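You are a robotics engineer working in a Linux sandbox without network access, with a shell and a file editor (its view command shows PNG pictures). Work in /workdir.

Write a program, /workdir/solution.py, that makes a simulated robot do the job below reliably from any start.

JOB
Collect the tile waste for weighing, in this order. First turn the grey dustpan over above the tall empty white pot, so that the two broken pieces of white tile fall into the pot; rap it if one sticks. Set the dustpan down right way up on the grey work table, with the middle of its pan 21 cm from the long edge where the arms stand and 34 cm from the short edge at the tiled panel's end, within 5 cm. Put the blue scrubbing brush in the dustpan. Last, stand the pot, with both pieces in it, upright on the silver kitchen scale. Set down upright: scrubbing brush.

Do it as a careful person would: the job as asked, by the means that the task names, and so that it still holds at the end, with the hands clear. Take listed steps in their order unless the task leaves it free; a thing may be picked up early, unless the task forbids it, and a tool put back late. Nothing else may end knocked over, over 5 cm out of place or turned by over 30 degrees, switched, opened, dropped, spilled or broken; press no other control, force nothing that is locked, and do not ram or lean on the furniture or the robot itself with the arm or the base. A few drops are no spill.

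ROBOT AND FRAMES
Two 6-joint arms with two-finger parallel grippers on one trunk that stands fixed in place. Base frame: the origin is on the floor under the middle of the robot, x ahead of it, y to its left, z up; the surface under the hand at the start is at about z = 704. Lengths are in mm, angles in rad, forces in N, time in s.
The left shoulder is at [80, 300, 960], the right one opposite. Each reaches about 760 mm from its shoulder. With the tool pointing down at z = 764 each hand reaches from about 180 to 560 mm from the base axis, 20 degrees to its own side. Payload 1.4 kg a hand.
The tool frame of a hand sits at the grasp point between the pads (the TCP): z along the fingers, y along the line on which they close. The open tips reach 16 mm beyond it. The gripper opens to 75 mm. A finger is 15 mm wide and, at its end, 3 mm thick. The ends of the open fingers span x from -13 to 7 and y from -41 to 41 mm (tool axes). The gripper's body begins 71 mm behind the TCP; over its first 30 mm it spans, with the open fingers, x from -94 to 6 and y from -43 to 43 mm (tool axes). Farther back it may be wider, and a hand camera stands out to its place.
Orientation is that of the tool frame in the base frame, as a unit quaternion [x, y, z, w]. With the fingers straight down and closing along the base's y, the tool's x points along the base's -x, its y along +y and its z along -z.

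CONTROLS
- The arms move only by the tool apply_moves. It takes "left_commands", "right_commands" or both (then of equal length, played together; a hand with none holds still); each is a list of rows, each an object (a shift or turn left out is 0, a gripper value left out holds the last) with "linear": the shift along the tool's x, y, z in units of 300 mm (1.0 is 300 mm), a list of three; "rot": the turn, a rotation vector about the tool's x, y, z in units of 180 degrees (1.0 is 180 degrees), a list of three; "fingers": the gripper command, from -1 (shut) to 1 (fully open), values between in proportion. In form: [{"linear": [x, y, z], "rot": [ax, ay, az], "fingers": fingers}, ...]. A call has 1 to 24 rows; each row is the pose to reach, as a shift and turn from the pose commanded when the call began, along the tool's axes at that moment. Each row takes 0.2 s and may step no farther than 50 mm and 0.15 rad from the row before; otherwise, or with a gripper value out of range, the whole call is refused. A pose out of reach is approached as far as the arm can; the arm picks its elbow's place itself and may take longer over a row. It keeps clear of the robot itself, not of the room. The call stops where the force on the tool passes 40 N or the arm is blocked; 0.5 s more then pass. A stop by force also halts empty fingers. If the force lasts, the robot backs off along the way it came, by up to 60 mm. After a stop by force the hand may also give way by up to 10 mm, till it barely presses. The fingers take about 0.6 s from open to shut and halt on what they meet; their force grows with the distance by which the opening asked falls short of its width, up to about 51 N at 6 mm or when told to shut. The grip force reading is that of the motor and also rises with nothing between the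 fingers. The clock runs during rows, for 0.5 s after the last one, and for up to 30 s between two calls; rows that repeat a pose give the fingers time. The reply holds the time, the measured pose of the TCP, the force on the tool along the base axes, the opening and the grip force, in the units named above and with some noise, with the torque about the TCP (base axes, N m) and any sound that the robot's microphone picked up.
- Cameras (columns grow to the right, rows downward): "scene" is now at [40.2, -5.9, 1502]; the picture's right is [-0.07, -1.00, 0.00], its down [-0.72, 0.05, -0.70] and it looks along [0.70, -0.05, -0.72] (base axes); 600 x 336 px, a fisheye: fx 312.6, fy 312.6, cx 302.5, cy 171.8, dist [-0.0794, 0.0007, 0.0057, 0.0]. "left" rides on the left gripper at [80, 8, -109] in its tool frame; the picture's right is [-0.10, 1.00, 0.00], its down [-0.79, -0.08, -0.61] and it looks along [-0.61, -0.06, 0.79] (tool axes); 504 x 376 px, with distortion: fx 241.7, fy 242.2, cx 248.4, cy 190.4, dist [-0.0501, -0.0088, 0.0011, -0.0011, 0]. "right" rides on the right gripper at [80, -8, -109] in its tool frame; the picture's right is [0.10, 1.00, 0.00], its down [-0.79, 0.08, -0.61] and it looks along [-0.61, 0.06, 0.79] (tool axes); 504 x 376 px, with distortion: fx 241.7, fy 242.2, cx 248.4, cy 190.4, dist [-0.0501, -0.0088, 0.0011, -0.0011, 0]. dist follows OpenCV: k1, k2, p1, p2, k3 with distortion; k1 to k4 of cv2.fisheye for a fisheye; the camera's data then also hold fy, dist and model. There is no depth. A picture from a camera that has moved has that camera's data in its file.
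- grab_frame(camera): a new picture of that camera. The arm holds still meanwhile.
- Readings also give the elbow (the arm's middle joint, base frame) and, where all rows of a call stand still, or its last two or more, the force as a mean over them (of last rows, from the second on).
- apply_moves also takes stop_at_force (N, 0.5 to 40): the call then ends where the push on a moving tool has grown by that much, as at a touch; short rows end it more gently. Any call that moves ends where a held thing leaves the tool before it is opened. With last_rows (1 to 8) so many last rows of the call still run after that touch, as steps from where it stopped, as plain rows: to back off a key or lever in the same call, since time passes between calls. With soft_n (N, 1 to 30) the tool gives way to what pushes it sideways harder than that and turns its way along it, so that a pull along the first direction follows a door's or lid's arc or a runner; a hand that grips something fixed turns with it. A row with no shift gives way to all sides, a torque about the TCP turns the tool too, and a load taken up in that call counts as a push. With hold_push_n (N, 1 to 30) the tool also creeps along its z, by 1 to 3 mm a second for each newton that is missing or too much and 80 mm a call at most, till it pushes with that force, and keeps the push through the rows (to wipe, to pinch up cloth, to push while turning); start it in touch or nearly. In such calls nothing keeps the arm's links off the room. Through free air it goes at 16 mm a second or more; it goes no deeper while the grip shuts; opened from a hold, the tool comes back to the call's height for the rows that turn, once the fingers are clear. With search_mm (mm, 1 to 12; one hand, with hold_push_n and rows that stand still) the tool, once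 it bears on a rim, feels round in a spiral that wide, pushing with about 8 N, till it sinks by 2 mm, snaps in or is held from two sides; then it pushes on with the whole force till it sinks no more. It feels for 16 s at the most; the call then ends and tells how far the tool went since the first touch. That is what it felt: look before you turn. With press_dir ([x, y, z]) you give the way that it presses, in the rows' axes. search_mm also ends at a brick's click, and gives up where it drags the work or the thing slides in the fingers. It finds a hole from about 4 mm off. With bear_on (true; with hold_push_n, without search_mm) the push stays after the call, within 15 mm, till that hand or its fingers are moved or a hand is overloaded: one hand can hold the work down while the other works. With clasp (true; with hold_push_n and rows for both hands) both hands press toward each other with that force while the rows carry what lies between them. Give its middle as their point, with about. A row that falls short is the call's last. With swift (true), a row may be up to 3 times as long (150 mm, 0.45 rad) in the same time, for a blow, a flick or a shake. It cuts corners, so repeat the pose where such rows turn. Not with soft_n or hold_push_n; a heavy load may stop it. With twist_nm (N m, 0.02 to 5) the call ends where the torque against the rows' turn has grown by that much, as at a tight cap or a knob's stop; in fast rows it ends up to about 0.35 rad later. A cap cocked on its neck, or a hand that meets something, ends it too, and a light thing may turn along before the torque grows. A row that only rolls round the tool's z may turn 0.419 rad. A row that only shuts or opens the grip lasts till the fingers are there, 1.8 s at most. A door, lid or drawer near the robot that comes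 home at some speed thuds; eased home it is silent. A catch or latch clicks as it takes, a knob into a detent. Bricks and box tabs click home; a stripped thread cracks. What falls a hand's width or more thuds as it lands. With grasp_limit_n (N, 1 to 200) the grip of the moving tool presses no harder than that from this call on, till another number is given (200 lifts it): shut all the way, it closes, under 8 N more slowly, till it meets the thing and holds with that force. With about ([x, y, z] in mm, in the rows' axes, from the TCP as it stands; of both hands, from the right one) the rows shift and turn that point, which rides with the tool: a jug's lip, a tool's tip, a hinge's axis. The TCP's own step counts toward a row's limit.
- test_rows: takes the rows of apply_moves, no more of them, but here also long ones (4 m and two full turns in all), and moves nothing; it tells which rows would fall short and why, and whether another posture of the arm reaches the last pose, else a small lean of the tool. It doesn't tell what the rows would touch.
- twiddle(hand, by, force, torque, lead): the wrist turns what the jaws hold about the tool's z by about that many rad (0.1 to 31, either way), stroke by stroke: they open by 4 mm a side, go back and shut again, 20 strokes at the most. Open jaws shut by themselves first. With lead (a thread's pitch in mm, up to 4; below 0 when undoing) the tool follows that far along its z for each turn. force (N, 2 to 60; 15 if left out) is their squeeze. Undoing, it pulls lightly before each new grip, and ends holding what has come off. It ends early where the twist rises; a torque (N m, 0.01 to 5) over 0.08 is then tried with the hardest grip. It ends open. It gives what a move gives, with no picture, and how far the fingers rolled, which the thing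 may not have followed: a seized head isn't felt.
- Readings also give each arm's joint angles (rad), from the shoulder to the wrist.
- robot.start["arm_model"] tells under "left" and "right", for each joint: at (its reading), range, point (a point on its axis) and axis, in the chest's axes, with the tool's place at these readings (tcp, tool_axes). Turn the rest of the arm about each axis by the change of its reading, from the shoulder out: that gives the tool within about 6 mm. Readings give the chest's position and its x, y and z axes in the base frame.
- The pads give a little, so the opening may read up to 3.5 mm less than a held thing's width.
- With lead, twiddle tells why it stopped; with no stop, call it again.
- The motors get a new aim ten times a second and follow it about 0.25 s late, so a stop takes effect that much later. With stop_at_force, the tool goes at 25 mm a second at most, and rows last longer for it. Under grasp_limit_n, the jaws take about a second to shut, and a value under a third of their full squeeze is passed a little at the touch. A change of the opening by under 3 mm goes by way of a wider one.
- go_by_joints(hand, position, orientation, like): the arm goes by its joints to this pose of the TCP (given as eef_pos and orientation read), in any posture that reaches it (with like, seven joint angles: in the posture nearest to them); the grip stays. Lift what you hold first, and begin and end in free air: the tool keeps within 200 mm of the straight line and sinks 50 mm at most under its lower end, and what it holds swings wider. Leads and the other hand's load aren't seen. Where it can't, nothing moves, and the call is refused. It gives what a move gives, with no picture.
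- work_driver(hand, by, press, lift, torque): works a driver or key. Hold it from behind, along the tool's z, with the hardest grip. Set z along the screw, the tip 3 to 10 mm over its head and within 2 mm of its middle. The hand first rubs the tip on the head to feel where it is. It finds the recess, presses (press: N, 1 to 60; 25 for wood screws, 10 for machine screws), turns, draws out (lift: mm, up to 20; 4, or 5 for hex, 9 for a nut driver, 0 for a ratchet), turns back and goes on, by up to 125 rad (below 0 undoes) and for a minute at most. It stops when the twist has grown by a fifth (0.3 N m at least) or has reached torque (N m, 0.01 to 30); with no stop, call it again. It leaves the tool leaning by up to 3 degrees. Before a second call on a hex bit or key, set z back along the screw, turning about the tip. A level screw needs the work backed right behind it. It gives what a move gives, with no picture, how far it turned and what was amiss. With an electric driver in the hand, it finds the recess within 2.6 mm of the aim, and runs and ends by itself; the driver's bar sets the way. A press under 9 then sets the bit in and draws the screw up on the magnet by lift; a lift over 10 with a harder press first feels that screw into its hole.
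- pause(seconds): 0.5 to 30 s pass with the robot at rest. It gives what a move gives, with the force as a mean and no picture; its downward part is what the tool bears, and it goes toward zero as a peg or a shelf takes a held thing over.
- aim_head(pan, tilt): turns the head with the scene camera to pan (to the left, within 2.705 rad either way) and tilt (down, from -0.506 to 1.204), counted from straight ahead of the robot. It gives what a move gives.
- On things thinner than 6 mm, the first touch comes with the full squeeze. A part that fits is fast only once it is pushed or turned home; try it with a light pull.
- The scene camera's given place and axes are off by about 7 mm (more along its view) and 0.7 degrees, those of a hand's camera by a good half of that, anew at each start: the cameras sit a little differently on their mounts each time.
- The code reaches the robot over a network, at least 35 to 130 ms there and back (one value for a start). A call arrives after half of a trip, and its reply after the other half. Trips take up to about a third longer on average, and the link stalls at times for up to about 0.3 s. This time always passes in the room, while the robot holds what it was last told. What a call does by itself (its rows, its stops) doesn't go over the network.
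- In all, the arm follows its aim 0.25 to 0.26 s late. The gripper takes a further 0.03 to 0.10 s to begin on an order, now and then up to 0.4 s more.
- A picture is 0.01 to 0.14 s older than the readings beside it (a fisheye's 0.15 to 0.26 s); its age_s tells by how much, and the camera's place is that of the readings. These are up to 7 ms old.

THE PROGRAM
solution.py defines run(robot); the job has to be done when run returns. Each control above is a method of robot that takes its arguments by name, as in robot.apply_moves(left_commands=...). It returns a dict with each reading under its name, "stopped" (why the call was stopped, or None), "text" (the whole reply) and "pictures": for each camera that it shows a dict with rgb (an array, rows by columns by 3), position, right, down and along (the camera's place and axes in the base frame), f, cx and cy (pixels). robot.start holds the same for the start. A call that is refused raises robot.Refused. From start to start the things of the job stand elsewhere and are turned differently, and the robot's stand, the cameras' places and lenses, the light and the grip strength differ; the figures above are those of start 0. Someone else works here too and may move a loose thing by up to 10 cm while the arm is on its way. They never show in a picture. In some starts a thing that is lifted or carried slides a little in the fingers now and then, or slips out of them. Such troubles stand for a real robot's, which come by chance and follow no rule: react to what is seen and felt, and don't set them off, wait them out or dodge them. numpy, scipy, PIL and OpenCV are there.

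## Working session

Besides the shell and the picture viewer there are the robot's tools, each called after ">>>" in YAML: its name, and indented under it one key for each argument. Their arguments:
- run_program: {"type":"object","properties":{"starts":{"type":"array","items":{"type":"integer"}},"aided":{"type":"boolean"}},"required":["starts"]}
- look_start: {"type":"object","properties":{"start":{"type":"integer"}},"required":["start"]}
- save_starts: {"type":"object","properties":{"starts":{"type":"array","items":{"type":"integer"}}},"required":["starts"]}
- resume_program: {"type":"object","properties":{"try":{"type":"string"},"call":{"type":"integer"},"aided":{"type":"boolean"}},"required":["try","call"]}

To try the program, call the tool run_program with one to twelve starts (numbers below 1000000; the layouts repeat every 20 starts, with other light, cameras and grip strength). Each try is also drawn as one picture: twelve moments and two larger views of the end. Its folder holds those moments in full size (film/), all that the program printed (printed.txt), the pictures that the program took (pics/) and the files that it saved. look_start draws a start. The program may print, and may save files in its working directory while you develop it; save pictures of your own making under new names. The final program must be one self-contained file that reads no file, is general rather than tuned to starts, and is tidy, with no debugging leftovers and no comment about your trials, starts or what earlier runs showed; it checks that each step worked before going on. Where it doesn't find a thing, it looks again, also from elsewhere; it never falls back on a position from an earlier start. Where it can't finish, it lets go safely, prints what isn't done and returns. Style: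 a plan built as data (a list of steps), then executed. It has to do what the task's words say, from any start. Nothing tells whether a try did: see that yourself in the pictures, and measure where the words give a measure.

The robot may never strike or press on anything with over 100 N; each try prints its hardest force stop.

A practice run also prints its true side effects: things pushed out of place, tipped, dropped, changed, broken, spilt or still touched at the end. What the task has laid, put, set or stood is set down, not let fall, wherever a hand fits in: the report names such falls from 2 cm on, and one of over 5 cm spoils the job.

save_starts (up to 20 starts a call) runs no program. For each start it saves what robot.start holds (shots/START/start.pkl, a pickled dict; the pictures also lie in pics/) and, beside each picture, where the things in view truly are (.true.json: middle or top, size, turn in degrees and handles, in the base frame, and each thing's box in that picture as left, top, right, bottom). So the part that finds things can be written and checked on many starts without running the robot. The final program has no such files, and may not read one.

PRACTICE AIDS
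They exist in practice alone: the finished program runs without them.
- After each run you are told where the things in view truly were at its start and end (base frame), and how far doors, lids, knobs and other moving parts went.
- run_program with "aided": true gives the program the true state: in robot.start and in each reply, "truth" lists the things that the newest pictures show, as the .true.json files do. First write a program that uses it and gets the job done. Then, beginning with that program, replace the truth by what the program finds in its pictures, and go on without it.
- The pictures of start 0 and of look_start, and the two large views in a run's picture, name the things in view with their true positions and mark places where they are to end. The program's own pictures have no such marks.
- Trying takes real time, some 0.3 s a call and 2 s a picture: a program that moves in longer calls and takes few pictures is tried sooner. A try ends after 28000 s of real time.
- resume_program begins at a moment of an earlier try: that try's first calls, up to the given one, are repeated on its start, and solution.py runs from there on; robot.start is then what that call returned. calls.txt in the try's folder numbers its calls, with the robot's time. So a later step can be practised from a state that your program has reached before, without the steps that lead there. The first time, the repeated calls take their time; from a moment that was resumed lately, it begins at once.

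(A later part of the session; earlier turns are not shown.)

```bash
cd /workdir && cat p1_geometry.py p2_models.py p4_arms.py
```

```text
import copy
import re
from collections import Counter
from contextlib import suppress
from dataclasses import dataclass
from itertools import product
from typing import Callable

import cv2
import numpy as np
from scipy.spatial import ConvexHull
from scipy.spatial.transform import Rotation

# ---------------------------------------------------------------- frames (mm, degrees)

TABLE_Z = 704.0
SIDE = {"left": 1, "right": -1}
inv, norm = np.linalg.inv, np.linalg.norm


def frame(position=(0, 0, 0), rotation=np.eye(3)):
    pose = np.eye(4)
    pose[:3, :3], pose[:3, 3] = rotation, position
    return pose


def shift(x=0.0, y=0.0, z=0.0):
    return frame((x, y, z))


def turn(yaw=0.0, pitch=0.0, roll=0.0):
    return frame(rotation=Rotation.from_euler("ZYX", [yaw, pitch, roll], degrees=True).as_matrix())


def on_table(x, y, yaw=0.0):
    return shift(x, y, TABLE_Z) @ turn(yaw)


def place(pose, points):
    return np.asarray(points, float) @ pose[:3, :3].T + pose[:3, 3]


def twisted(pose, twist):
    """The pose shifted and turned (rad) about its own origin, along the base axes."""
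    return frame(pose[:3, 3] + twist[:3], Rotation.from_rotvec(twist[3:]).as_matrix() @ pose[:3, :3])


def twist_between(start, end):
    return np.r_[end[:3, 3] - start[:3, 3], Rotation.from_matrix(end[:3, :3] @ start[:3, :3].T).as_rotvec()]


def yaw_of(pose):
    return np.degrees(np.arctan2(pose[1, 0], pose[0, 0]))


def tilt_of(pose):
    return np.degrees(np.arccos(np.clip(pose[2, 2], -1, 1)))


def apart(a, b):
    """Distance and angle between two poses."""
    angle = Rotation.from_matrix(a[:3, :3].T @ b[:3, :3]).magnitude()
    return norm(a[:3, 3] - b[:3, 3]), np.degrees(angle)


def route(poses, mm, degrees):
    """The way through the poses, in steps of at most so many mm and degrees."""
    path = poses[:1]
    for start, end in zip(poses, poses[1:]):
        count = max(1, int(np.ceil(np.max(np.divide(apart(start, end), (mm, degrees))))))
        step = twist_between(start, end) / count
        path += [twisted(start, step * (k + 1)) for k in range(count)]
    return path


def unit(vectors):
    return vectors / (norm(vectors, axis=-1, keepdims=True) + 1e-9)


def box(xs, ys, zs):
    return np.array([(x, y, z) for x in xs for y in ys for z in zs], float)


def ring(radius, z, count=36):
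    a = np.linspace(0, 2 * np.pi, count + 1)
    return np.c_[radius * np.cos(a), radius * np.sin(a), np.full(count + 1, z)]


def shell(points):
    """The triangles of the convex hull."""
    return points[ConvexHull(points).simplices]


def fan(polygon):
    return np.array([(polygon[0], a, b) for a, b in zip(polygon[1:], polygon[2:])], float)


def along(polyline, step):
    """Evenly spaced points on a polyline, and its direction at each."""
    polyline = np.asarray(polyline, float)
    legs = np.diff(polyline, axis=0)
    ends = np.cumsum(norm(legs, axis=1))
    count = max(1, round(ends[-1] / step))
    at = (np.arange(count) + 0.5) * ends[-1] / count
    leg = np.searchsorted(ends, at)
    tangents = unit(legs[leg])
    return polyline[leg + 1] - tangents * (ends[leg] - at)[:, None], tangents


def hidden(eye, points, triangles, slack=4.0):
    """Which points lie behind one of the triangles, seen from the eye."""
    if not len(triangles):
        return np.zeros(len(points), bool)
    a, b, c = np.moveaxis(triangles - eye, 1, 0)
    rays = points - eye
    weights = np.stack([rays @ np.cross(b, c).T, rays @ np.cross(c, a).T, rays @ np.cross(a, b).T])
    weights /= np.einsum("ij,ij->i", a, np.cross(b, c)) + 1e-9
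    beyond = weights.sum(0) > 1 + slack / norm(rays, axis=1)[:, None]
    return ((weights >= 0).all(0) & beyond).any(1)


# ---------------------------------------------------------------- shapes of the things

class Shape:
    """A thing in its own frame: its creases, the convex parts that give its outline, its walls.

    A crease is a polyline with a sign: +1 if it is brighter to its left, -1 if darker, 0 if unknown.
    """

    def __init__(self, creases=(), parts=(), walls=(), blue=False):
        self.creases, self.parts, self.blue = creases, parts, blue
        self.walls = np.concatenate(walls) if len(walls) else np.zeros((0, 3, 3))

    def edges(self, eye, step):
        """Points on the edges seen from the eye, their directions and their signs."""
        found = []
        for line, sign in self.creases:
            points, tangents = along(line, step)
            found.append(np.c_[points, tangents, np.full(len(points), sign)][~hidden(eye, points, self.walls)])
        if self.parts:
            ahead = unit(self.parts[0].mean(0) - eye)
            across = unit(np.cross(ahead, np.eye(3)[np.abs(ahead).argmin()]))
            axes = np.c_[across, np.cross(across, ahead)]

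            def flat(points):
                return (points - eye) @ axes / np.maximum((points - eye) @ ahead, 5)[:, None]

            hulls = [ConvexHull(flat(part)) for part in self.parts]
            for part, hull in zip(self.parts, hulls):
                points, tangents = along(part[np.r_[hull.vertices, hull.vertices[0]]], step)
                free = np.ones(len(points), bool)
                for other in hulls:
                    if other is not hull:
                        free &= (flat(points) @ other.equations[:, :2].T + other.equations[:, 2]).max(1) > 0
                found.append(np.c_[points, tangents, np.full(len(points), int(self.blue))][free])
        found = np.concatenate(found)
        return found[:, :3], found[:, 3:6], found[:, 6]


def dustpan_shape():
    """Origin under the middle of the pan, x toward the lip."""
    back, lip, half, high = -80, 133, 122, 46
    sides = [[(back, y, 0), (back, y, high), (-25, y, high - 1), (lip, y, 1)] for y in (half, -half)]
    rear = box([back], [half, -half], [0, high])[[0, 1, 3, 2]]
    floor = box([back, lip], [half, -half], [1])[[0, 1, 3, 2]]
    handle = np.r_[box([back], [-10, 10], [37, 50]), box([-205], [-10, 10], [46, 60])]
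    lines = [side + side[:1] for side in sides] + [rear[[1, 2]], rear[[0, 3]], floor[[2, 3]]]
    lines += [[(95, half - 3, 5), (95, 3 - half, 5)]]
    return Shape([(line, 0) for line in lines], [handle], [fan(w) for w in sides + [rear, floor]] + [shell(handle)])


def pot_shape():
    """Origin under its middle; the rim shows as a bright ring."""
    top, bottom = ring(POT_RADIUS, POT_HEIGHT), ring(54, 2)
    walls = [fan([top[i], top[i + 1], bottom[i + 1], bottom[i]]) for i in range(36)]
    return Shape([(top, 1), (ring(POT_RADIUS - 3.5, POT_HEIGHT), -1)], [np.r_[top, bottom]], walls)


def brush_shape():
    """Its blue parts; origin under its middle, x toward the pointed end."""
    plan = [(-81.5, 14), (-78, 21), (-70, 24), (20, 30), (40, 31), (60, 22), (75, 7.5), (81.5, 1)]
    back = np.array([(x, y * s, z) for x, y in plan for s in (1, -1) for z in (26, 34.5)], float)

    def section(x, z, lean):
        a = np.linspace(0, 2 * np.pi, 12, endpoint=False)
        return place(shift(x, 0, z) @ turn(0, lean), np.c_[0 * a, 11.8 * np.cos(a), 8.6 * np.sin(a)])

    loop = [section(*s) for s in [(-68, 34, 90), (-65.5, 60, 90), (-61, 70, 135), (-51, 74.5, 0),
                                  (31, 74.5, 0), (41, 70, 45), (45.5, 60, 90), (48, 34, 90)]]
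    parts = [back] + [np.concatenate(loop[i:j]) for i, j in ((0, 3), (2, 6), (5, 8))]
    return Shape(parts=parts, walls=[shell(part) for part in parts + [back * (1.1, 1.25, 4) - (0, 0, 104)]], blue=True)


def scale_shape():
    """Origin under its middle, x away from the display."""
    corner = ring(14, SCALE_HEIGHT, 12)
    quarters = [corner[3 * i:3 * i + 4] + (96 * x, 71 * y, 0) for i, (x, y) in enumerate([(1, 1), (-1, 1), (-1, -1), (1, -1)])]
    body = box([-114, 114], [-89, 89], [0, SCALE_HEIGHT])
    return Shape([(np.concatenate(quarters + [quarters[0][:1]]), 1)], walls=[shell(body)])


POT_RADIUS, POT_HEIGHT, SCALE_HEIGHT = 67.0, 130.0, 18.0
SHAPES = {"dustpan": dustpan_shape(), "pot": pot_shape(), "brush": brush_shape(), "scale": scale_shape(),
          "table": Shape([([(330, 0, 0), (0, 0, 0), (0, -900, 0)], 1)])}


# ---------------------------------------------------------------- the arms

DOWN = turn(0, 180)
SAG = 15
JOINT_LOW = np.array([-2.58, -1.536, 0.24, -1.536, -1.536, -2.059])
JOINT_HIGH = np.array([2.58, 2.059, 3.054, 1.536, 1.536, 2.059])


class Mishap(Exception):
    """Something went wrong that a new look and a new try may mend."""


def from_shoulder(hand, position):
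    return position[:3] - (60, 300 * SIDE[hand], 960)


def bearing(hand, pose):
    x, y, _ = from_shoulder(hand, pose[:3, 3])
    return np.degrees(np.arctan2(y, x))


def ease(hand, pose):
    """How far the joints stay from their limits (rad), or the arm from its full length (dm); below 0 if out of reach."""
    upper, fore, wrist = 264.0, 252.2, 74.0
    x, y, z = from_shoulder(hand, place(pose, (-43.5, 0, -166.6)))
    swing = np.arctan2(y, x)
    tool_x, _, tool_z = (turn(-np.degrees(swing)) @ pose)[:3, :3].T
    dip = np.arctan2(tool_z[0], tool_z[2]) % (2 * np.pi)
    out, up = np.hypot(x, y) - 20 - wrist * np.sin(dip), z - wrist * np.cos(dip)
    stretch = (out ** 2 + up ** 2 - upper ** 2 - fore ** 2) / (2 * upper * fore)
    slack = (upper + fore - np.hypot(out, up)) / 100
    if abs(stretch) > 1:
        return min(slack, 0)
    bend = np.arccos(stretch)
    lift = np.arctan2(out, up) - np.arctan2(fore * np.sin(bend), upper + fore * stretch)
    unrolled = np.array([np.cos(dip), 0, -np.sin(dip)])
    roll = np.arctan2(np.cross(unrolled, tool_x) @ tool_z, unrolled @ tool_x)
    joints = np.array([swing, lift, bend + 0.24, dip - lift - bend - 0.24, np.arcsin(tool_z[1]), roll])
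    return min(slack, *(joints - JOINT_LOW), *(JOINT_HIGH - joints))


def reachable(hand, pose):
    """The pose, with the tool leaning outward as far as the arm's length demands."""
    axis = turn(bearing(hand, pose))[:3, 1]
    options = []
    for lean in range(0, 31, 2):
        leaning = twisted(pose, np.r_[0, 0, 0, -np.radians(lean) * axis])
        options.append((min(0.25, ease(hand, shift(z=SAG) @ leaning)) - 0.025 * lean, leaning))
    return max(options, key=lambda option: option[0])[1]


class Arm:
    """One arm. Its joints are soft, so every move is counted from where the tool is read to be.

    While it holds a load, `grasp` is the tool's pose in the load's frame, and `bias` the twist
    from where the scene camera has the tool to where the readings have it.
    """

    def __init__(self, robot, hand, readings):
        self.robot, self.hand, self.readings = robot, hand, readings
        self.load, self.grasp, self.bias = None, np.eye(4), np.zeros(6)

    @property
    def tool(self):
        rotation = Rotation.from_quat(self.readings[self.hand + "_orientation"]).as_matrix()
        return frame(self.readings[self.hand + "_eef_pos"], rotation)

    @property
    def opening(self):
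        return self.readings[self.hand + "_gripper_width"]

    @property
    def load_pose(self):
        return twisted(self.tool, -self.bias) @ inv(self.grasp)

    def walls(self):
        """Triangles around the arm and its hand, a little oversize."""
        inner = self.opening / 2 - 4
        fingers = [np.r_[box([-15, 10], [s * inner, s * (inner + 11)], [20]),
                         box([-94, 12], [s * inner, s * (inner + 33)], [-71])] for s in (1, -1)]
        hand = [place(self.tool, part) for part in fingers + [box([-96, 12], [-52, 52], [-68, -200])]]
        shoulder, elbow = np.array([80, 300 * SIDE[self.hand], 960]), np.array(self.readings[self.hand + "_elbow"])
        wrist, block = place(self.tool, (-43.5, 0, -200)), box(*[(-48, 48)] * 3)
        limbs = [np.r_[a + block, b + block] for a, b in ((shoulder, elbow), (elbow, wrist))]
        return np.concatenate([shell(part) for part in hand + limbs])

    def send(self, rows, **options):
        """Play the rows; returns how many of them are done with."""
        try:
            reply = self.robot.apply_moves(**{self.hand + "_commands": rows}, **options)
        except self.robot.Refused as refusal:
            raise Mishap(f"a move was refused ({refusal})")
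        self.readings.update(reply)
        if self.load and self.opening < THINGS[self.load].widths[0]:
            name, self.load = self.load, None
            raise Mishap(f"the {name} left the fingers")
        if reply["stopped"]:
            if "left the tool" not in reply["stopped"]:
                raise Mishap(f"the {self.hand} arm was stopped: {reply['stopped']}")
            return 1
        short = re.search(r"as far as the arm can: rows? (\d+)", reply["text"])
        return int(short.group(1)) if short else len(rows)

    def move(self, *poses, mm=30.0, degrees=6.0, retries=3, **options):
        """Go through the poses, by at most so many mm and degrees a row."""
        path = route([self.tool, *poses], mm, degrees)
        while len(path) > 1:
            twists = [twist_between(np.eye(4), inv(path[0]) @ pose) for pose in path[1:25]]
            done = self.send([{"linear": list(t[:3] / 300), "rot": list(t[3:] / np.pi)} for t in twists], **options)
            path = path[done:]
            if done < len(twists):
                ahead = [pose for pose in path[1:] if ease(self.hand, pose) > 0.1]
                if ahead and not retries:
                    raise Mishap(f"the {self.hand} arm cannot follow its way")
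                return ahead and self.move(*ahead, mm=mm, degrees=degrees, retries=retries - 1, **options)

    def settle(self, pose, mm=2.5, degrees=1.2, tries=3):
        """Take out what the tool still trails the pose."""
        for _ in range(tries):
            if np.all(np.less(apart(self.tool, pose), (mm, degrees))):
                return
            self.move(pose, mm=15, degrees=3.5)

    def fingers(self, opening):
        self.send([{"fingers": opening / 37.5 - 1}] * 2)

    def rap(self):
        """A few sharp strokes, to jolt loose what sticks to the load."""
        stroke = self.tool[:3, :3].T @ (-0.08, 0, 0.04)
        self.send([{"linear": list(stroke * k)} for k in (1, 0, 0) * 3], swift=True)

    def tool_for(self, load_pose):
        return twisted(load_pose @ self.grasp, self.bias)

    def carry(self, *load_poses, **pace):
        self.move(*map(self.tool_for, load_poses), **pace)

    def set_down(self, load_pose):
        """Lower the load until the tool sinks no more, let go and draw the fingers out."""
        self.carry(shift(z=-5) @ load_pose, mm=10, degrees=3)
        for _ in range(6):
            before = self.tool
            self.move(shift(z=-9) @ before, mm=9)
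            if before[2, 3] - self.tool[2, 3] < 3:
                break
        thing, self.load = THINGS[self.load], None
        self.fingers(thing.opening)
        self.move(shift(z=thing.clearance) @ self.tool, mm=20)

    def gateway(self):
        return shift(340, 430 * SIDE[self.hand], 950) @ turn(25 * SIDE[self.hand], -30) @ DOWN

    def look_out(self):
        """Hold the hand's camera high over its half of the table."""
        self.move(self.gateway(), shift(320, 210 * SIDE[self.hand], 1040) @ turn(0, -12) @ DOWN, mm=45, degrees=8)

    def park(self):
        """Rise and swing aside, out of the scene camera's view of the table."""
        aside = shift(230, 580 * SIDE[self.hand], 980) @ turn(60 * SIDE[self.hand], -30) @ DOWN
        if apart(self.tool, aside)[0] > 60:
            rise = shift(z=np.clip(900 - self.tool[2, 3], 0, None)) @ self.tool
            self.move(reachable(self.hand, rise), self.gateway(), aside, mm=45, degrees=8)
```

```bash
cd /workdir && cat p3_vision.py; cat harness.py; cat mk.sh; cat ed.py
```

```text
# ---------------------------------------------------------------- seeing

CELL = 2.0


class View:
    """One picture with its camera, and the triangles of whatever is known to stand in its way."""

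    def __init__(self, picture, blockers=()):
        axes = Rotation.from_matrix(np.c_[picture["right"], picture["down"], picture["along"]])
        self.eye, self.axes = np.array(picture["position"], float), axes.as_matrix()
        self.focal = np.array([picture["f"], picture.get("fy", picture["f"])])
        self.centre = np.array([picture["cx"], picture["cy"]])
        self.dist, self.fisheye = np.array(picture["dist"], float), picture["model"] == "fisheye"
        self.blockers = np.reshape(blockers, (-1, 3, 3))
        self.rgb = np.asarray(picture["rgb"], np.float32)
        red, green, blue = np.moveaxis(100 * np.log(cv2.GaussianBlur(self.rgb, (0, 0), 0.7) + 12), 2, 0)
        self.tones = np.dstack([(red + green + blue) / 3, red - green, blue - green])
        self.blueness = np.clip(np.minimum(blue - green, blue - red - 10), 0, 60)[..., None]

    def project(self, points):
        x, y, z = np.moveaxis((points - self.eye) @ self.axes, -1, 0)
        k = self.dist
        if self.fisheye:
            r = np.hypot(x, y) + 1e-9
            angle = np.arctan2(r, z)
            gain = angle * np.polyval(np.r_[k[::-1], 1], angle ** 2) / r
            u, v = x * gain, y * gain
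        else:
            x, y = x / np.maximum(z, 1e-3), y / np.maximum(z, 1e-3)
            r2 = np.minimum(x * x + y * y, 3.0)
            gain = np.polyval([k[4], k[1], k[0], 1], r2)
            u = x * gain + 2 * k[2] * x * y + k[3] * (r2 + 2 * x * x)
            v = y * gain + 2 * k[3] * x * y + k[2] * (r2 + 2 * y * y)
        return np.stack([u, v], -1) * self.focal + self.centre

    def shows(self, points):
        pixels = self.project(points)
        inside = ((pixels > 2) & (pixels < np.array(self.rgb.shape[1::-1]) - 3)).all(-1)
        return inside & ~hidden(self.eye, points, self.blockers, 0)

    def share(self, shape, pose):
        """How much of the shape's edges would be in sight there; 0 if too little to go by."""
        seen = self.shows(place(pose, shape.edges(place(inv(pose), self.eye), 12)[0]))
        return seen.mean() * (seen.sum() >= 16)

    def behind(self, shape, pose):
        """The same picture, with one more thing in the way."""
        view = copy.copy(self)
        view.blockers = np.concatenate([self.blockers, place(pose, shape.walls)])
        return view

    def sample(self, image, pixels):
        pixels = pixels.astype(np.float32)
        out = cv2.remap(image, pixels[..., 0], pixels[..., 1], cv2.INTER_LINEAR, borderMode=cv2.BORDER_REPLICATE)
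        return out.reshape(pixels.shape[:2] + (-1,))

    def slopes(self, shape):
        image = self.blueness if shape.blue else self.tones
        return [cv2.Sobel(image, cv2.CV_32F, *order, scale=1 / 8) for order in ((1, 0), (0, 1))]


def edge_strength(slope_u, slope_v, normal, sign):
    """How much like an edge with this normal and sign the picture is, in percent a pixel."""
    across = slope_u * normal[..., :1] + slope_v * normal[..., 1:]
    lengthwise = slope_u * normal[..., 1:] - slope_v * normal[..., :1]
    strength = np.where(sign == 0, norm(across, axis=-1), sign * across[..., 0])
    return np.maximum(strength - 0.7 * norm(lengthwise, axis=-1), 0)


def merit(strength, shape):
    return strength ** 2 / (strength ** 2 + (4.0 if shape.blue else 1.5) ** 2)


def left_of(directions):
    """Normals to the left of directions in a picture, whose rows run downward."""
    return unit(directions[..., ::-1] * (1, -1))


def candidates(view, shape, xs, ys, yaws, count=4):
    """The likeliest poses of a thing that stands on the table, by trying all places and turns."""
    cell, pad, bins = 4, 60 if shape is not SHAPES["table"] else 240, 24
    rows, cols = (np.arange(lo - pad * cell, hi + pad * cell, cell) for lo, hi in (xs, ys))
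    size = len(rows) - 2 * pad, len(cols) - 2 * pad
    grid = np.stack(np.meshgrid(rows, cols, [TABLE_Z], indexing="ij"), -1)[:, :, 0]
    slopes, levels, maps = view.slopes(shape), {}, {}

    def response(level, heading, sign):
        if level not in levels:
            pixels = view.project(grid + (0, 0, level))
            levels[level] = [view.sample(s, pixels) for s in slopes] + list(np.gradient(pixels, axis=(0, 1)))
        if (level, heading, sign) not in maps:
            slope_u, slope_v, by_x, by_y = levels[level]
            angle = 2 * np.pi * heading / bins
            normal = left_of(by_x * np.cos(angle) + by_y * np.sin(angle))
            score = merit(edge_strength(slope_u, slope_v, normal, sign), shape).astype(np.float32)
            maps[level, heading, sign] = cv2.blur(cv2.dilate(score, np.ones((3, 3))), (3, 3))
        return maps[level, heading, sign]

    best, best_yaw = np.zeros(size), np.zeros(size)
    for yaw in yaws:
        pose = on_table(np.mean(xs), np.mean(ys), yaw)
        points, tangents, signs = shape.edges(place(inv(pose), view.eye), 14)
        level = np.abs(tangents[:, 2]) < 0.5
        points, tangents = place(turn(yaw), points[level]), place(turn(yaw), tangents[level])
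        total = np.zeros(size, np.float32)
        for (x, y, z), tangent, sign in zip(points, tangents, signs[level]):
            heading = round(np.arctan2(tangent[1], tangent[0]) / (2 * np.pi) * bins) % (bins if sign else bins // 2)
            i, j = pad + round(x / cell), pad + round(y / cell)
            total += response(15 * round(z / 15), heading, sign)[i:i + size[0], j:j + size[1]]
        total /= len(points)
        best_yaw[total > best] = yaw
        best = np.maximum(best, total)
    peaks = np.argwhere(best == cv2.dilate(best, np.ones((7, 7))))
    peaks = peaks[np.argsort(-best[tuple(peaks.T)])[:count]]
    return [on_table(rows[i + pad], cols[j + pad], best_yaw[i, j]) for i, j in peaks]


def doubt(pose, mm=(0, 0, 0), degrees=(0, 0, 0), pivot=None):
    """The covariance of a pose that may be off by so much, turning about the pivot."""
    lever = np.zeros(3) if pivot is None else pose[:3, 3] - pivot
    moves = np.diag(np.r_[np.broadcast_to(mm, 3), np.radians(np.broadcast_to(degrees, 3))])
    moves[3:, :3] = np.cross(moves[3:, 3:], lever)
    return moves.T @ moves


def fit(view, shape, guess, covariance):
    """The pose near the guess at which the shape's edges lie best on the picture's, and how well (0 to 1)."""
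    rng = np.random.default_rng(0)
    root = np.linalg.cholesky(covariance + doubt(guess, 0.1, 0.02))
    slopes, state, quality = view.slopes(shape), np.zeros(6), 0.0
    for spread in (1.0, 0.35, 0.12):
        pose = twisted(guess, root @ state)
        step = np.clip(norm(view.eye - pose[:3, 3]) / 60, 4, 7)
        local, tangents, signs = shape.edges(place(inv(pose), view.eye), step)
        seen = view.shows(place(pose, local))
        if seen.sum() < 20:
            return pose, 0.0
        local, tangents, signs = local[seen], tangents[seen], signs[seen]
        pixels = view.project(place(pose, local))
        normals = left_of(view.project(place(pose, local + tangents)) - pixels)
        nudged = [view.project(place(twisted(guess, root @ (state + 0.01 * e)), local)) for e in np.eye(6)]
        jacobian = np.array([((p - pixels) * normals).sum(1) / 0.01 for p in nudged])

        reach = np.clip(3 * spread * norm(jacobian, axis=0).max(), 5, 70)
        offsets = np.arange(-reach, reach, 0.5)
        strip = pixels[:, None] + offsets[:, None] * normals[:, None]
        runs = [np.mean([view.sample(s, strip + k * left_of(normals)[:, None]) for k in (-1.5, 0, 1.5)], 0) for s in slopes]
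        strength = edge_strength(*runs, normals[:, None], signs[:, None]).astype(np.float32)
        ridges = merit(strength, shape) * (strength >= cv2.dilate(strength, np.ones((1, 5))))
        tops = np.argsort(-ridges, axis=1)[:, :10]
        heights, gaps = np.take_along_axis(ridges, tops, 1)[..., None], (offsets - offsets[tops][..., None]) ** 2

        crowd = spread * rng.standard_normal((1500, 6)) * 1.2
        for _ in range(9):
            blur = np.maximum(0.3 * (crowd @ jacobian).std(0), 1.0)[:, None, None]
            profiles = (heights * np.exp(-gaps / (2 * blur ** 2))).max(1)
            index = np.clip(np.rint((crowd @ jacobian + reach) * 2), 0, len(offsets) - 1).astype(int)
            match = profiles[np.arange(len(local)), index].mean(1)
            order = np.argsort(-(match - 0.006 * ((state + crowd) ** 2).sum(1)))[:75]
            elite, quality = crowd[order], match[order[0]]
            a, b, c = elite[rng.integers(len(elite), size=(3, 900))]
            crowd = np.r_[elite, a + 0.6 * (b - c)]
        state = state + elite[:10].mean(0)
    return twisted(guess, root @ state), quality


def floor_tones(view, floor, xs, ys):
    """Points a tile's thickness over a flat floor, in its frame, and how light and how warm each looks (NaN if hidden)."""
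    grid = np.stack(np.meshgrid(np.arange(*xs, CELL), np.arange(*ys, CELL), [9], indexing="ij"), -1)[:, :, 0]
    points = place(floor, grid)
    clear = cv2.erode(np.array([view.shows(row) for row in points], np.uint8), np.ones((5, 5))) > 0
    if not clear.any():
        raise Mishap("the view is blocked")
    light, red, blue = np.where(clear, np.moveaxis(view.sample(view.tones, view.project(points)), 2, 0), np.nan)
    return grid, light - np.nanpercentile(light, 70), red - blue - np.nanmedian(red - blue)


def patches(grid, marked, least):
    """The marked patches of at least so many square mm."""
    count, labels = cv2.connectedComponents(cv2.morphologyEx(np.uint8(marked), cv2.MORPH_OPEN, np.ones((7, 7))))
    return [patch for patch in (grid[labels == k] for k in range(1, count)) if len(patch) * CELL ** 2 > least]


def pieces_in(view, pan):
    """The middles of the pieces in the pan, in its frame, the foremost first; they are white on top, brown beneath."""
    grid, light, warmth = floor_tones(view.behind(SHAPES["dustpan"], pan), pan, (-72, 128), (-116, 117))
    found = patches(grid, (light > 13) | (warmth > 25), 700)
    return [patch.mean(0) for patch in sorted(found, key=lambda patch: -patch[:, 0].max())]


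def new_pieces_on(table, before, after):
    """The white or brown patches that have turned up on the table between two views."""
    (grid, old, _), (_, light, warmth) = (floor_tones(view, table, (10, 480), (-900, -10)) for view in (before, after))
    white, brown = light - np.fmax(old, 0) > 12, (light - np.fmin(old, 0) < -20) & (warmth > 12)
    return patches(grid, white | brown, 1500)


# ---- development harness
import pickle as _pk, sys as _sys, builtins as _b
np.set_printoptions(precision=1, suppress=True, linewidth=200)
_L = []; _K = {}; _J = [None]; _aim = {}
def _say(*a): _b.print(re.sub(r'(?<=\S) +', ' ', re.sub(r'\.(?=[ \]])', '', ' '.join(map(str, a)))).replace('[ ', '['), file=open('full.txt', 'a'))
def print(*a): _say('PRINT', *a); _b.print(*a)
def _who():
    f, out = _sys._getframe(2), []
    while f:
        n = f.f_code.co_name
        if n == '_run': break
        if n[0] not in '_<' and n not in ('send', 'run', 'look'): out.append(n)
        f = f.f_back
    return '/'.join(out[::-1][-4:]) if 'run' else ''
def _note(r):
    t = r.get('truth') or []
    if isinstance(t, dict): t = t['things']
    out = {}
    for x in t:
        n = x['name'] + (' top' if 'top' in x else '')
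        if n == 'broken tile piece': n = 'tri' if x['size'][0] > 80 else 'quad'
        out[n] = x
    _K.update(out); return out
from scipy.optimize import least_squares as _lsq
def _pan6(t, guess):
    d = t['dustpan']; c = np.array(d['centre']); h = np.array(d['handles'][0]); top = t.get('dustpan top'); k = np.array([1, 1, 1, .01, .01, .01])
    def res(x):
        T = twisted(guess, x * k)
        r = [place(T, (-38, 0, 32)) - c, place(T, (-156, 0, 49)) - h, [2 * (tilt_of(T) - d['tilt'])], x[3:] * .02]
        if top: r.append(place(T, (0, 0, 5)) - top['top'])
        return np.concatenate(r)
    return twisted(guess, _lsq(res, np.full(6, .01)).x * k)
def _pourlog(t, r):
    if 'dustpan' not in t or _J[0] is None or _J[0].left.load != 'dustpan': return
    H = frame(r['left_eef_pos'], Rotation.from_quat(r['left_orientation']).as_matrix())
    T = _pan6(t, H @ inv(_J[0].left.grasp)); rim = np.array(_K['mixing pot']['centre']) + (0, 0, 65); e = Rotation.from_matrix(T[:3, :3]).as_euler('ZYX', degrees=True)
    Y = turn(-e[0])
    _say('      TRUE pan', e, 'corner', place(Y, place(T, (133, -122, 1)) - rim).round(), *[f"{n} in pan {place(inv(T), t[n]['centre']).round()} pot {place(Y, t[n]['centre'] - rim).round()}" for n in ('tri', 'quad') if n in t])
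_init = Job.__init__
def _i(s, *a): _J[0] = s; _init(s, *a)
Job.__init__ = _i
class _Spy:
    def __init__(s, robot): s._r = robot; s.start = robot.start; s.Refused = robot.Refused; s.read = dict(robot.start); _note(robot.start)
    def __getattr__(s, n):
        def _call(**kw):
            r = getattr(s._r, n)(**kw); t = _note(r)
            if n == 'grab_frame':
                c = kw['camera']
                _L.append(dict(cam=c, pic=r['pictures'][c], truth=t, tag=_who(), fits=[], r={k: v for k, v in s.read.items() if k not in ('pictures', 'truth', 'arm_model')}))
                _say('  PIC', len(_L) - 1, c, _who(), ' | '.join(f"{k[-6:]} {np.array(t[k]['centre'])} t{t[k].get('tilt')}" for k in ('dustpan', 'mixing pot', 'scrubbing brush', 'tri', 'quad') if k in t))
            else:
                s.read.update(r)
                if n == 'apply_moves':
                    h = 'left' if 'left_commands' in kw else 'right'; rows = kw[h + '_commands']
                    R = Rotation.from_quat(r[h + '_orientation']) * Rotation.from_euler('y', 180, degrees=True)
                    H = frame(r[h + '_eef_pos'], Rotation.from_quat(r[h + '_orientation']).as_matrix()); m = re.search(r"arm can: rows? (\d+)", r['text']); row = rows[int(m.group(1)) - 1 if m else -1]
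                    _aim[h] = H if r['stopped'] or h not in _aim else _aim[h] @ frame(np.array(row.get('linear', [0] * 3)) * 300, Rotation.from_rotvec(np.array(row.get('rot', [0] * 3)) * np.pi).as_matrix())
                    lag = twist_between(H, _aim[h]) * np.r_[1, 1, 1, 57.3, 57.3, 57.3]
                    extra = [l for l in r['text'].split('\n') if any(w in l for w in ('sound', 'hear', 'short', 'reach'))]
                    _say(f"{r['time_s']:6.1f}", h[0], _who(), len(rows), np.array(r[h + '_eef_pos']), R.as_euler('ZYX', degrees=True), 'w', r[h + '_gripper_width'], 'F', np.array(r[h + '_wrist_force']).round(), 'lag', lag.round(), 'ease %.2f %.2f' % (ease(h, H), ease(h, _aim[h])), r['stopped'] or '', *extra)
                    if 'empty_pan' in _who() or 'tip_pan' in _who(): _pourlog(t, r)
            return r
        return _call
_fit = fit
def fit(view, shape, guess, covariance):
    T, q = _fit(view, shape, guess, covariance)
    n = [k for k in SHAPES if SHAPES[k] is shape][0]
    _L[-1]['fits'].append((n, guess, covariance, T, q)); _L[-1]['eye'] = view.eye.copy(); _L[-1]['blockers'] = view.blockers
    if 'find' not in _who(): _say('    fit', n, 'q %.2f sh %.2f' % (q, view.share(shape, T)), T[:3, 3], Rotation.from_matrix(T[:3, :3]).as_euler('ZYX', degrees=True), 'moved', (T - guess)[:3, 3], '%.1f' % apart(T, guess)[1])
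    return T, q
_find = Job.find
def _f(s, view, name, *a, **k):
    T = _find(s, view, name, *a, **k)
    _say('    find', name, None if T is None else (T[:3, 3], round(yaw_of(T))), sorted([round(float(f[4]), 2) for f in _L[-1]['fits'] if f[0] == name])[::-1][:5]); return T
Job.find = _f
_pin = pieces_in
def pieces_in(view, pan):
    p = _pin(view, pan); _L[-1]['pan'] = pan; _say('    pieces', np.array(p).round().tolist()); return p
_run = run
def run(robot):
    try: _run(_Spy(robot))
    finally: _pk.dump(_L, open('log.pkl', 'wb'))
#!/bin/bash
cd /workdir
cat p1_geometry.py p2_models.py p3_vision.py p4_arms.py p5_job.py > final.py
if [ "$1" = final ]; then cp final.py solution.py; else cat final.py harness.py > solution.py; fi
python3 -c "import solution" && wc -l final.py
def sub(f, a, b):
    s = open(f).read(); assert s.count(a) == 1, (f, a, s.count(a)); open(f, 'w').write(s.replace(a, b))
def cut(f, a, b, new):
    s = open(f).read(); i = s.index(a); j = s.index(b, i + 1) if b else len(s); open(f, 'w').write(s[:i] + new + s[j:])
```

View /workdir/pics/a.png

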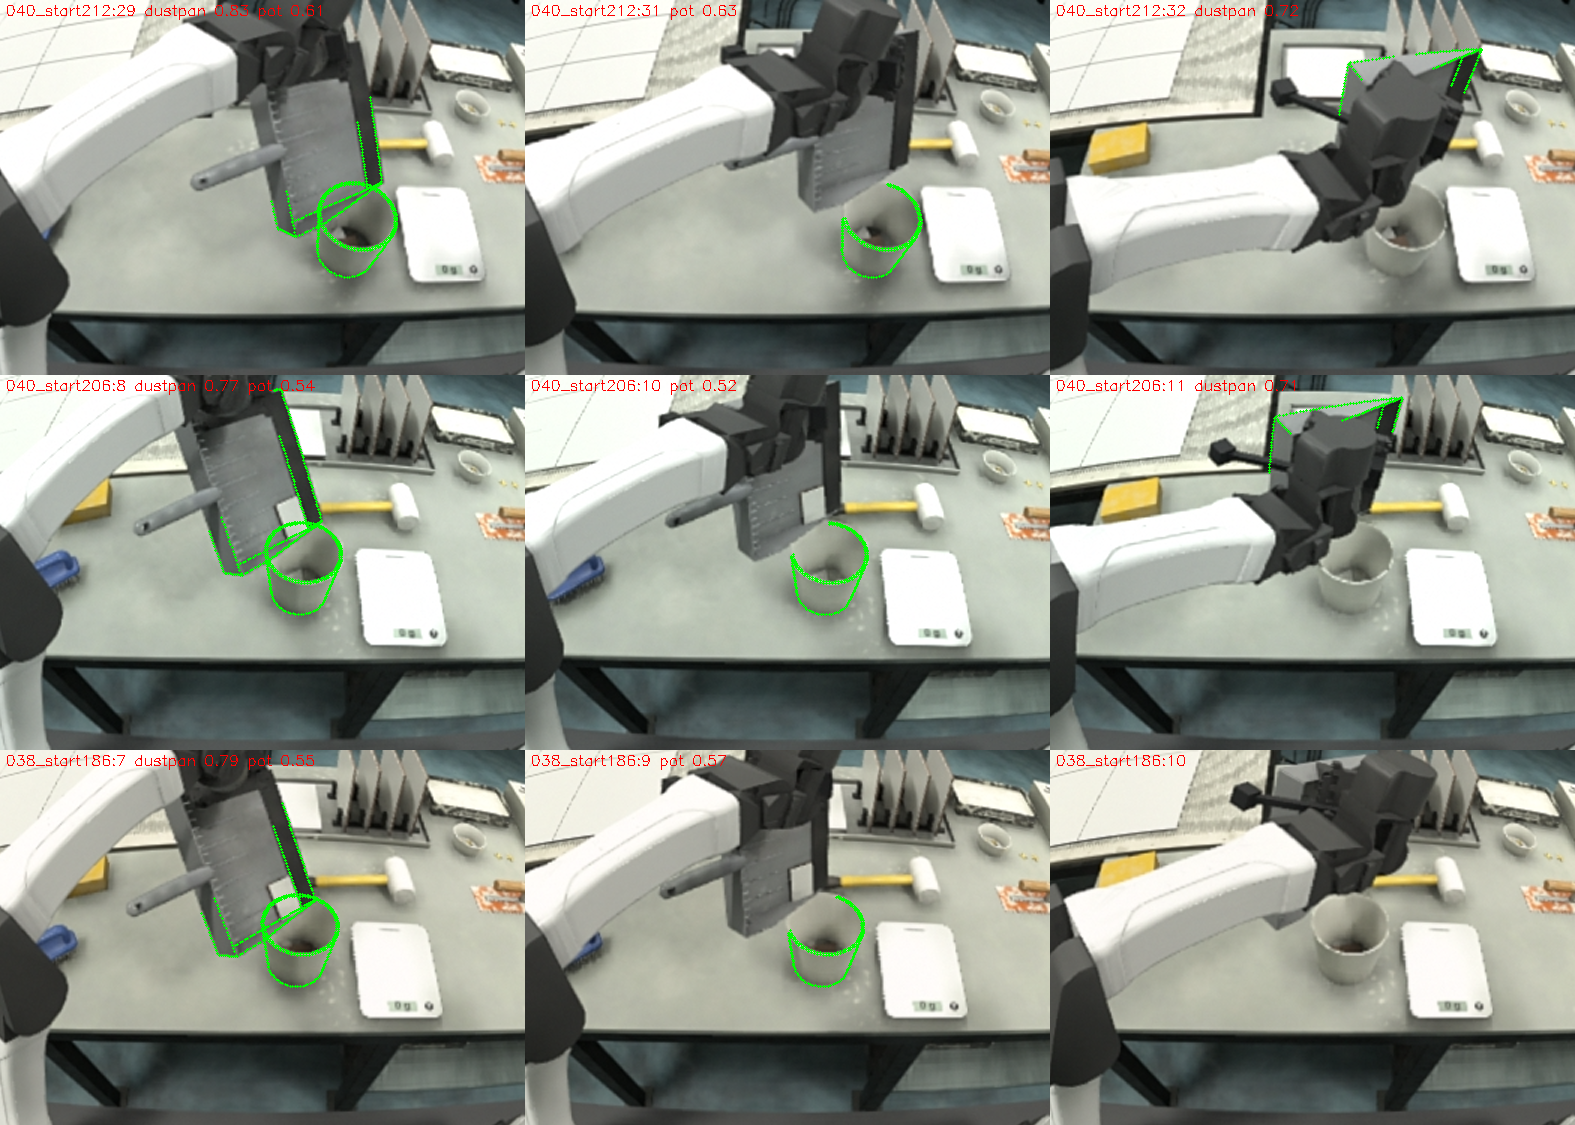

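```bash
cd /workdir && cat x35.py x34.py x33.py tiltstat.py; python3 x34.py; python3 x33.py 040; python3 tiltstat.py 040
```

```text
from dev import *
import sys
ims=[]
for pat in sys.argv[1:]:
    es=[e for e in logs([pat]) if 'tip_pan' in e['tag']][-3:]
    for e in es:
        v=view_of(e); v.eye=e.get('eye',v.eye)
        it=[(n,T,(0,255,0)) for n,g,c,T,q in e['fits']]
        im=draw(v,it,1.5,(130,0,480,250)); cv2.putText(im,e['id']+' '+' '.join('%s %.2f'%(f[0],f[4]) for f in e['fits']),(5,15),0,.5,(0,0,255)); ims.append(im)
sheet(ims,3)
from dev import *
np.set_printoptions(precision=2)
def e(d,yaw,pitch,roll,h=20,spout=(76,-122,54),tw=turn()):
    pot=on_table(60+d*np.cos(-.7),300+d*np.sin(-.7))
    pan = turn(bearing("left", pot) + yaw, pitch, roll) @ inv(shift(*spout))
    low = place(pan, SHAPES["dustpan"].walls)[..., 2].min()
    pan = shift(*pot[:3, 3]) @ shift(z=POT_HEIGHT + h - low) @ pan
    return ease('left',shift(z=SAG)@pan@PAN_GRASP@tw)
yaws=range(-28,29,4)
print('          ',np.array(yaws))
for d in(470,530,590,620):
    for pitch,roll in((8,87),(8,96),(4,104),(8,104),(12,104),(18,104),(14,110),(26,110),(35,118)):
        print(d,'%2d %3d'%(pitch,roll),' '.join('%4d'%(100*e(d,y,pitch,roll)) for y in yaws))
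import glob,re,sys,pickle,numpy as np
np.set_printoptions(precision=0,suppress=True)
for r in sorted(sum([glob.glob('runs/'+p+'*') for p in sys.argv[1:]],[])):
    try: L=open(r+'/full.txt').read().split('\n'); G=pickle.load(open(r+'/log.pkl','rb'))
    except: continue
    S=[]; q=None
    for i,l in enumerate(L):
        m=re.search(r'TRUE pan \[(.*?)\] corner \[(.*?)\]',l)
        if not m: continue
        e,c=[np.array(g.split(),float) for g in m.groups()]
        k=re.search(r'quad in pan \[(.*?)\] pot \[(.*?)\]',l)
        k=[np.array(g.split(),float) for g in k.groups()] if k else None
        if k and abs(k[0][2])<20 and e[2]>45: q=k[0]
        S.append((e,c,L[i-1].count('thud'),q,k))
    T=[j for j,s in enumerate(S) if s[2] and s[0][2]>60]
    if not T: print(r[5:],'no thud'); continue
    j=T[0]; a,b=S[j-1],S[j]; q=b[3]; yaw=np.radians((a[0][0]+b[0][0])/2); Y=np.array([[np.cos(yaw),np.sin(yaw),0],[-np.sin(yaw),np.cos(yaw),0],[0,0,1]])
    K={}; before=None; after=None; qa=None; ta=None
    for e in G:
        K.update(e['truth'])
        if 'tip_pan' in e['tag']: before=dict(K); after=None; qa=None
        elif before:
            if after is None and 'mixing pot' in e['truth']: after=e['truth']['mixing pot']
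            if qa is None and 'quad' in e['truth']:
                qa=np.array(e['truth']['quad']['centre']); qt=e['truth']['quad']['tilt']; qa=qa-(after or before['mixing pot'])['centre'] if K['mixing pot']['centre'][2]<775 or qa[2]<725 and np.hypot(*(qa-K['mixing pot']['centre'])[:2])>60 else qa-K['mixing pot']['centre']
    p0=np.array(before['mixing pot']['centre']); t=before['tri']
    out=qa is not None and np.hypot(*qa[:2])>60
    print(r[5:],'OUT' if out else '   ','roll %.0f-%.0f pitch %.0f'%(a[0][2],b[0][2],b[0][1]),'cor',((a[1]+b[1])/2).round(),'d',(b[1]-a[1]),'q',q[:1],'thuds',[s[2] for s in S[j:j+3]],'tri',Y@(t['centre']-p0)+(0,0,65),t['tilt'],'potmove',(Y@(after['centre']-p0))[:2] if after else None,'quad',None if qa is None else (Y@qa+(0,0,65),qt))
import glob,re,sys,numpy as np
from scipy.spatial.transform import Rotation as R
np.set_printoptions(precision=0,suppress=True,linewidth=200)
W=[]
for r in sorted(sum([glob.glob('runs/'+p+'*') for p in sys.argv[1:]],[])):
    try: L=open(r+'/full.txt').read().split('\n')
    except: continue
    out=[]
    for i,l in enumerate(L):
        m=re.search(r'TRUE pan \[(.*?)\] corner \[(.*?)\]',l)
        if not m or 'tip_pan' not in L[i-1]: continue
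        e,c=[np.array(g.split(),float) for g in m.groups()]
        Q=R.from_euler('ZYX',[0,e[1],e[2]],degrees=True)
        g=np.array([(x,y,0) for x in np.arange(-80,134,3) for y in np.arange(-122,123,3)]+[(x,-122,z) for x in np.arange(-80,134,3) for z in [np.interp(x,[-25,133],[45,1])]])
        P=Q.apply(g-(133,-122,1))+c; k=np.abs(np.hypot(*P[:,:2].T)-65)<6
        out.append((e[1],e[2],P[k,2].min() if k.any() else 99))
    out=np.array(out); 
    f=lambda k:'%3.0f'%out[k,2].min() if k.any() else '  -'
    print(r[5:],'level',f((out[:,0]<6)&(out[:,1]<15)),'12',f((out[:,0]>=6)&(out[:,0]<20)&(out[:,1]<15)),'30',f((out[:,0]>=20)&(out[:,1]<15)),*['r%d %s'%(a,f(abs(out[:,1]-a)<b)) for a,b in((30,8),(52,8),(72,8),(87,4.5),(96,4.5),(103,3.5),(110,4),(118,5))])
           [-28 -24 -20 -16 -12  -8  -4   0   4   8  12  16  20  24  28]
470  8  87   48   50   52   54   57   56   47   38   29   22   15   10  -11  -70   -2
470  8  96   32   32   33   33   33   34   35   27   18   10    3  -26 -132   -3  -16
470  4 104   17   14   11    7    2   -3  -12  -26  -47  -83 -226 -197 -184 -183   -3
470  8 104   15   14   12    9    6    3   -2  -10  -23  -49 -104 -209 -188 -195  -19
470 12 104   14   13   12   11   10    9    7    3   -1  -11  -41 -227 -193  -20  -37
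470 18 104   12   12   13   14   15   16   18   20   19   13    6    1  -33  -52  -65
470 14 110    0   -1   -3   -5   -8  -11  -16  -23  -34  -53  -91 -242 -217  -20  -43
470 26 110   -1    0    0    1    3    5    8   11   17   16   10    5  -18  -73  -95
470 35 118  -18  -16  -15  -13  -10   -8   -5    0    4   12   16   11  -11  -59 -103
530  8  87   47   49   51   53   56   59   51   42   34   26   19   13   10  -22  -49
530  8  96   32   32   32   33   33   34   34   33   25   17    9    1  -39  -55  -69
530  4 104   18   16   13   10    6    1   -4  -13  -27  -48  -84 -247 -231  -23  -50
530  8 104   16   15   13   11    9    6    2   -3  -11  -25  -52 -106 -253  -41  -67
530 12 104   14   13   13   12   11   10    8    6    3   -2  -13  -49  -12  -66  -88
530 18 104   11   12   13   13   14   15   17   18   21   18   11    5  -16 -101 -117
530 14 110    1    0   -1   -3   -5   -8  -12  -16  -23  -35  -55  -95   -2  -58  -90
530 26 110   -2   -1    0    0    2    3    6    8   12   18   15    9  -26  -95 -142
530 35 118  -19  -18  -16  -14  -12  -10   -8   -4    0    5    4  -16  -43  -82 -133
590  8  87   47   49   51   53   55   58   54   46   38   30   22   16   -7  -55  -93
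590  8  96   32   32   32   33   33   33   34   35   29   21   13    6    0 -109 -122
590  4 104   19   17   14   12    8    4    0   -7  -16  -31  -56  -95  -17  -64  -97
590  8 104   16   15   14   12   10    8    4    0   -5  -14  -31  -64  -15  -80 -115
590 12 104   14   14   13   12   12   11    9    8    5    1   -4  -20  -80 -105 -138
590 18 104   11   12   12   13   14   15   16   17   19   22   15    4  -24 -126 -170
590 14 110    1    0    0   -2   -4   -6   -9  -13  -18  -26  -39  -63  -19  -88 -135
590 26 110   -2   -2   -1    0    1    2    4    6   10    2  -14  -33  -59 -110 -181
590 35 118  -20  -18  -17  -16  -14  -12   -9   -7  -10  -27  -44  -63  -86 -117 -163
620  8  87   47   49   51   53   55   58   56   47   39   31   24    7  -25  -72 -115
620  8  96   32   32   32   33   33   33   34   34   31   23   15    8    1 -134 -150
620  4 104   19   17   15   12    9    5    1   -4  -13  -26  -47  -81  -32  -84 -120
620  8 104   17   15   14   12   11    8    5    2   -3  -11  -25  -51  -26  -96 -139
620 12 104   14   14   13   13   12   11   10    8    6    3   -2  -14   -6 -114 -164
620 18 104   11   12   12   13   13   14   15   17   19   11   -3  -20  -44 -122 -196
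620 14 110    2    0    0   -2   -3   -5   -8  -12  -16  -23  -34   -1  -35 -100 -156
620 26 110   -3   -2   -1    0    0    2    4    6   -7  -23  -39  -57  -81 -123 -196
620 35 118  -20  -19  -18  -16  -14  -12   -4  -20  -36  -53  -70  -88 -110 -138 -180
040_start206     roll 96-103 pitch 8 cor [74. 53. 16.] d [ -1.  -6. -35.] q [62.] thuds [1, 0, 0] tri [-58. -56. 186.] 8 potmove [-0. -1.] quad (array([ 6., -9., 15.]), 0)
040_start207 no thud
040_start208     roll 97-105 pitch 6 cor [75. 54. 42.] d [  2.  -5. -22.] q [61.] thuds [1, 0, 0] tri [-1.  0.  8.] 180 potmove [-1. -3.] quad (array([-14., -14.,  14.]), 10)
040_start209     roll 97-105 pitch 6 cor [68. 56. 42.] d [ -1.  -2. -14.] q [62.] thuds [1, 0, 0] tri [ 2. 10.  8.] 0 potmove [-0. -3.] quad (array([-6., -9., 15.]), 0)
040_start210 no thud
040_start211     roll 93-102 pitch 6 cor [77. 46. 32.] d [  0.   6. -16.] q [62.] thuds [1, 0, 0] tri [8. 3. 8.] 0 potmove [ 0. -4.] quad (array([-2.,  5., 15.]), 0)
040_start212     roll 97-102 pitch 7 cor [105.  64.  20.] d [ -4.  -8. -48.] q [63.] thuds [1, 0, 0] tri [ 4. 12.  8.] 0 potmove [0. 0.] quad (array([  0., -13.,  15.]), 180)
040_start213     roll 96-104 pitch 5 cor [68. 50. 41.] d [ 4. 10. -4.] q [63.] thuds [1, 0, 0] tri [2. 1. 8.] 0 potmove [-3. -5.] quad (array([-4., -3., 15.]), 0)
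040_start214     roll 94-104 pitch 6 cor [76. 38. 33.] d [7. 8. 0.] q [62.] thuds [1, 0, 0] tri [10. -3.  8.] 0 potmove [ 0. -1.] quad (array([  4., -29.,  37.]), 50)
040_start215     roll 94-103 pitch 7 cor [78. 51. 28.] d [-2.  4. -9.] q [63.] thuds [1, 0, 0] tri [ 21. -13.  12.] 121 potmove [ 0. -1.] quad (array([-16.,  33.,  27.]), 90)
040_start216     roll 95-102 pitch 8 cor [70. 50. 30.] d [ -8.  -4. -25.] q [62.] thuds [1, 0, 0] tri [3. 7. 8.] 0 potmove [-1. -2.] quad (array([17.,  7., 14.]), 10)
040_start223     roll 96-103 pitch 8 cor [81. 56. 14.] d [  2.  -6. -29.] q [63.] thuds [1, 0, 0] tri [-4.  2.  8.] 180 potmove [-2. -2.] quad (array([-18.,  -8.,  14.]), 11)
040_start206 level  18 12  18 30  25 r30  64 r52  40 r72  21 r87  15 r96  35 r103  -0 r110  61 r118  28
040_start207 level  23 12  24 30  33 r30  75 r52  51 r72  36 r87  30 r96   2 r103   2 r110  28 r118  28
040_start208 level  36 12  26 30  26 r30  73 r52  44 r72  35 r87  37 r96  54 r103  32 r110  68 r118  54
040_start209 level  40 12  34 30  37 r30  81 r52  57 r72  25 r87  31 r96  50 r103  36 r110  27 r118  27
040_start210 level  38 12  28 30  35 r30  80 r52  54 r72  42 r87  36 r96  49 r103  28 r110  51 r118   -
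040_start211 level  20 12  18 30  33 r30  69 r52  45 r72  28 r87  21 r96  41 r103  25 r110  10 r118   -
040_start212 level   4 12  18 30  27 r30  65 r52  35 r72  32 r87  20 r96  -1 r103  -1 r110  55 r118   -
040_start213 level  32 12  24 30  30 r30  66 r52  58 r72  36 r87  28 r96  44 r103  40 r110  38 r118  35
040_start214 level  24 12  21 30  22 r30  67 r52  39 r72  29 r87  20 r96  34 r103  34 r110  37 r118  31
040_start215 level  31 12  20 30  23 r30  70 r52  49 r72  25 r87  17 r96  34 r103  24 r110  23 r118   -
040_start216 level  29 12  27 30  29 r30  71 r52  56 r72  16 r87  26 r96  43 r103  18 r110  28 r118   -
040_start223 level  37 12  14 30  32 r30  64 r52  52 r72   7 r87  18 r96  32 r103   2 r110  55 r118   -
```

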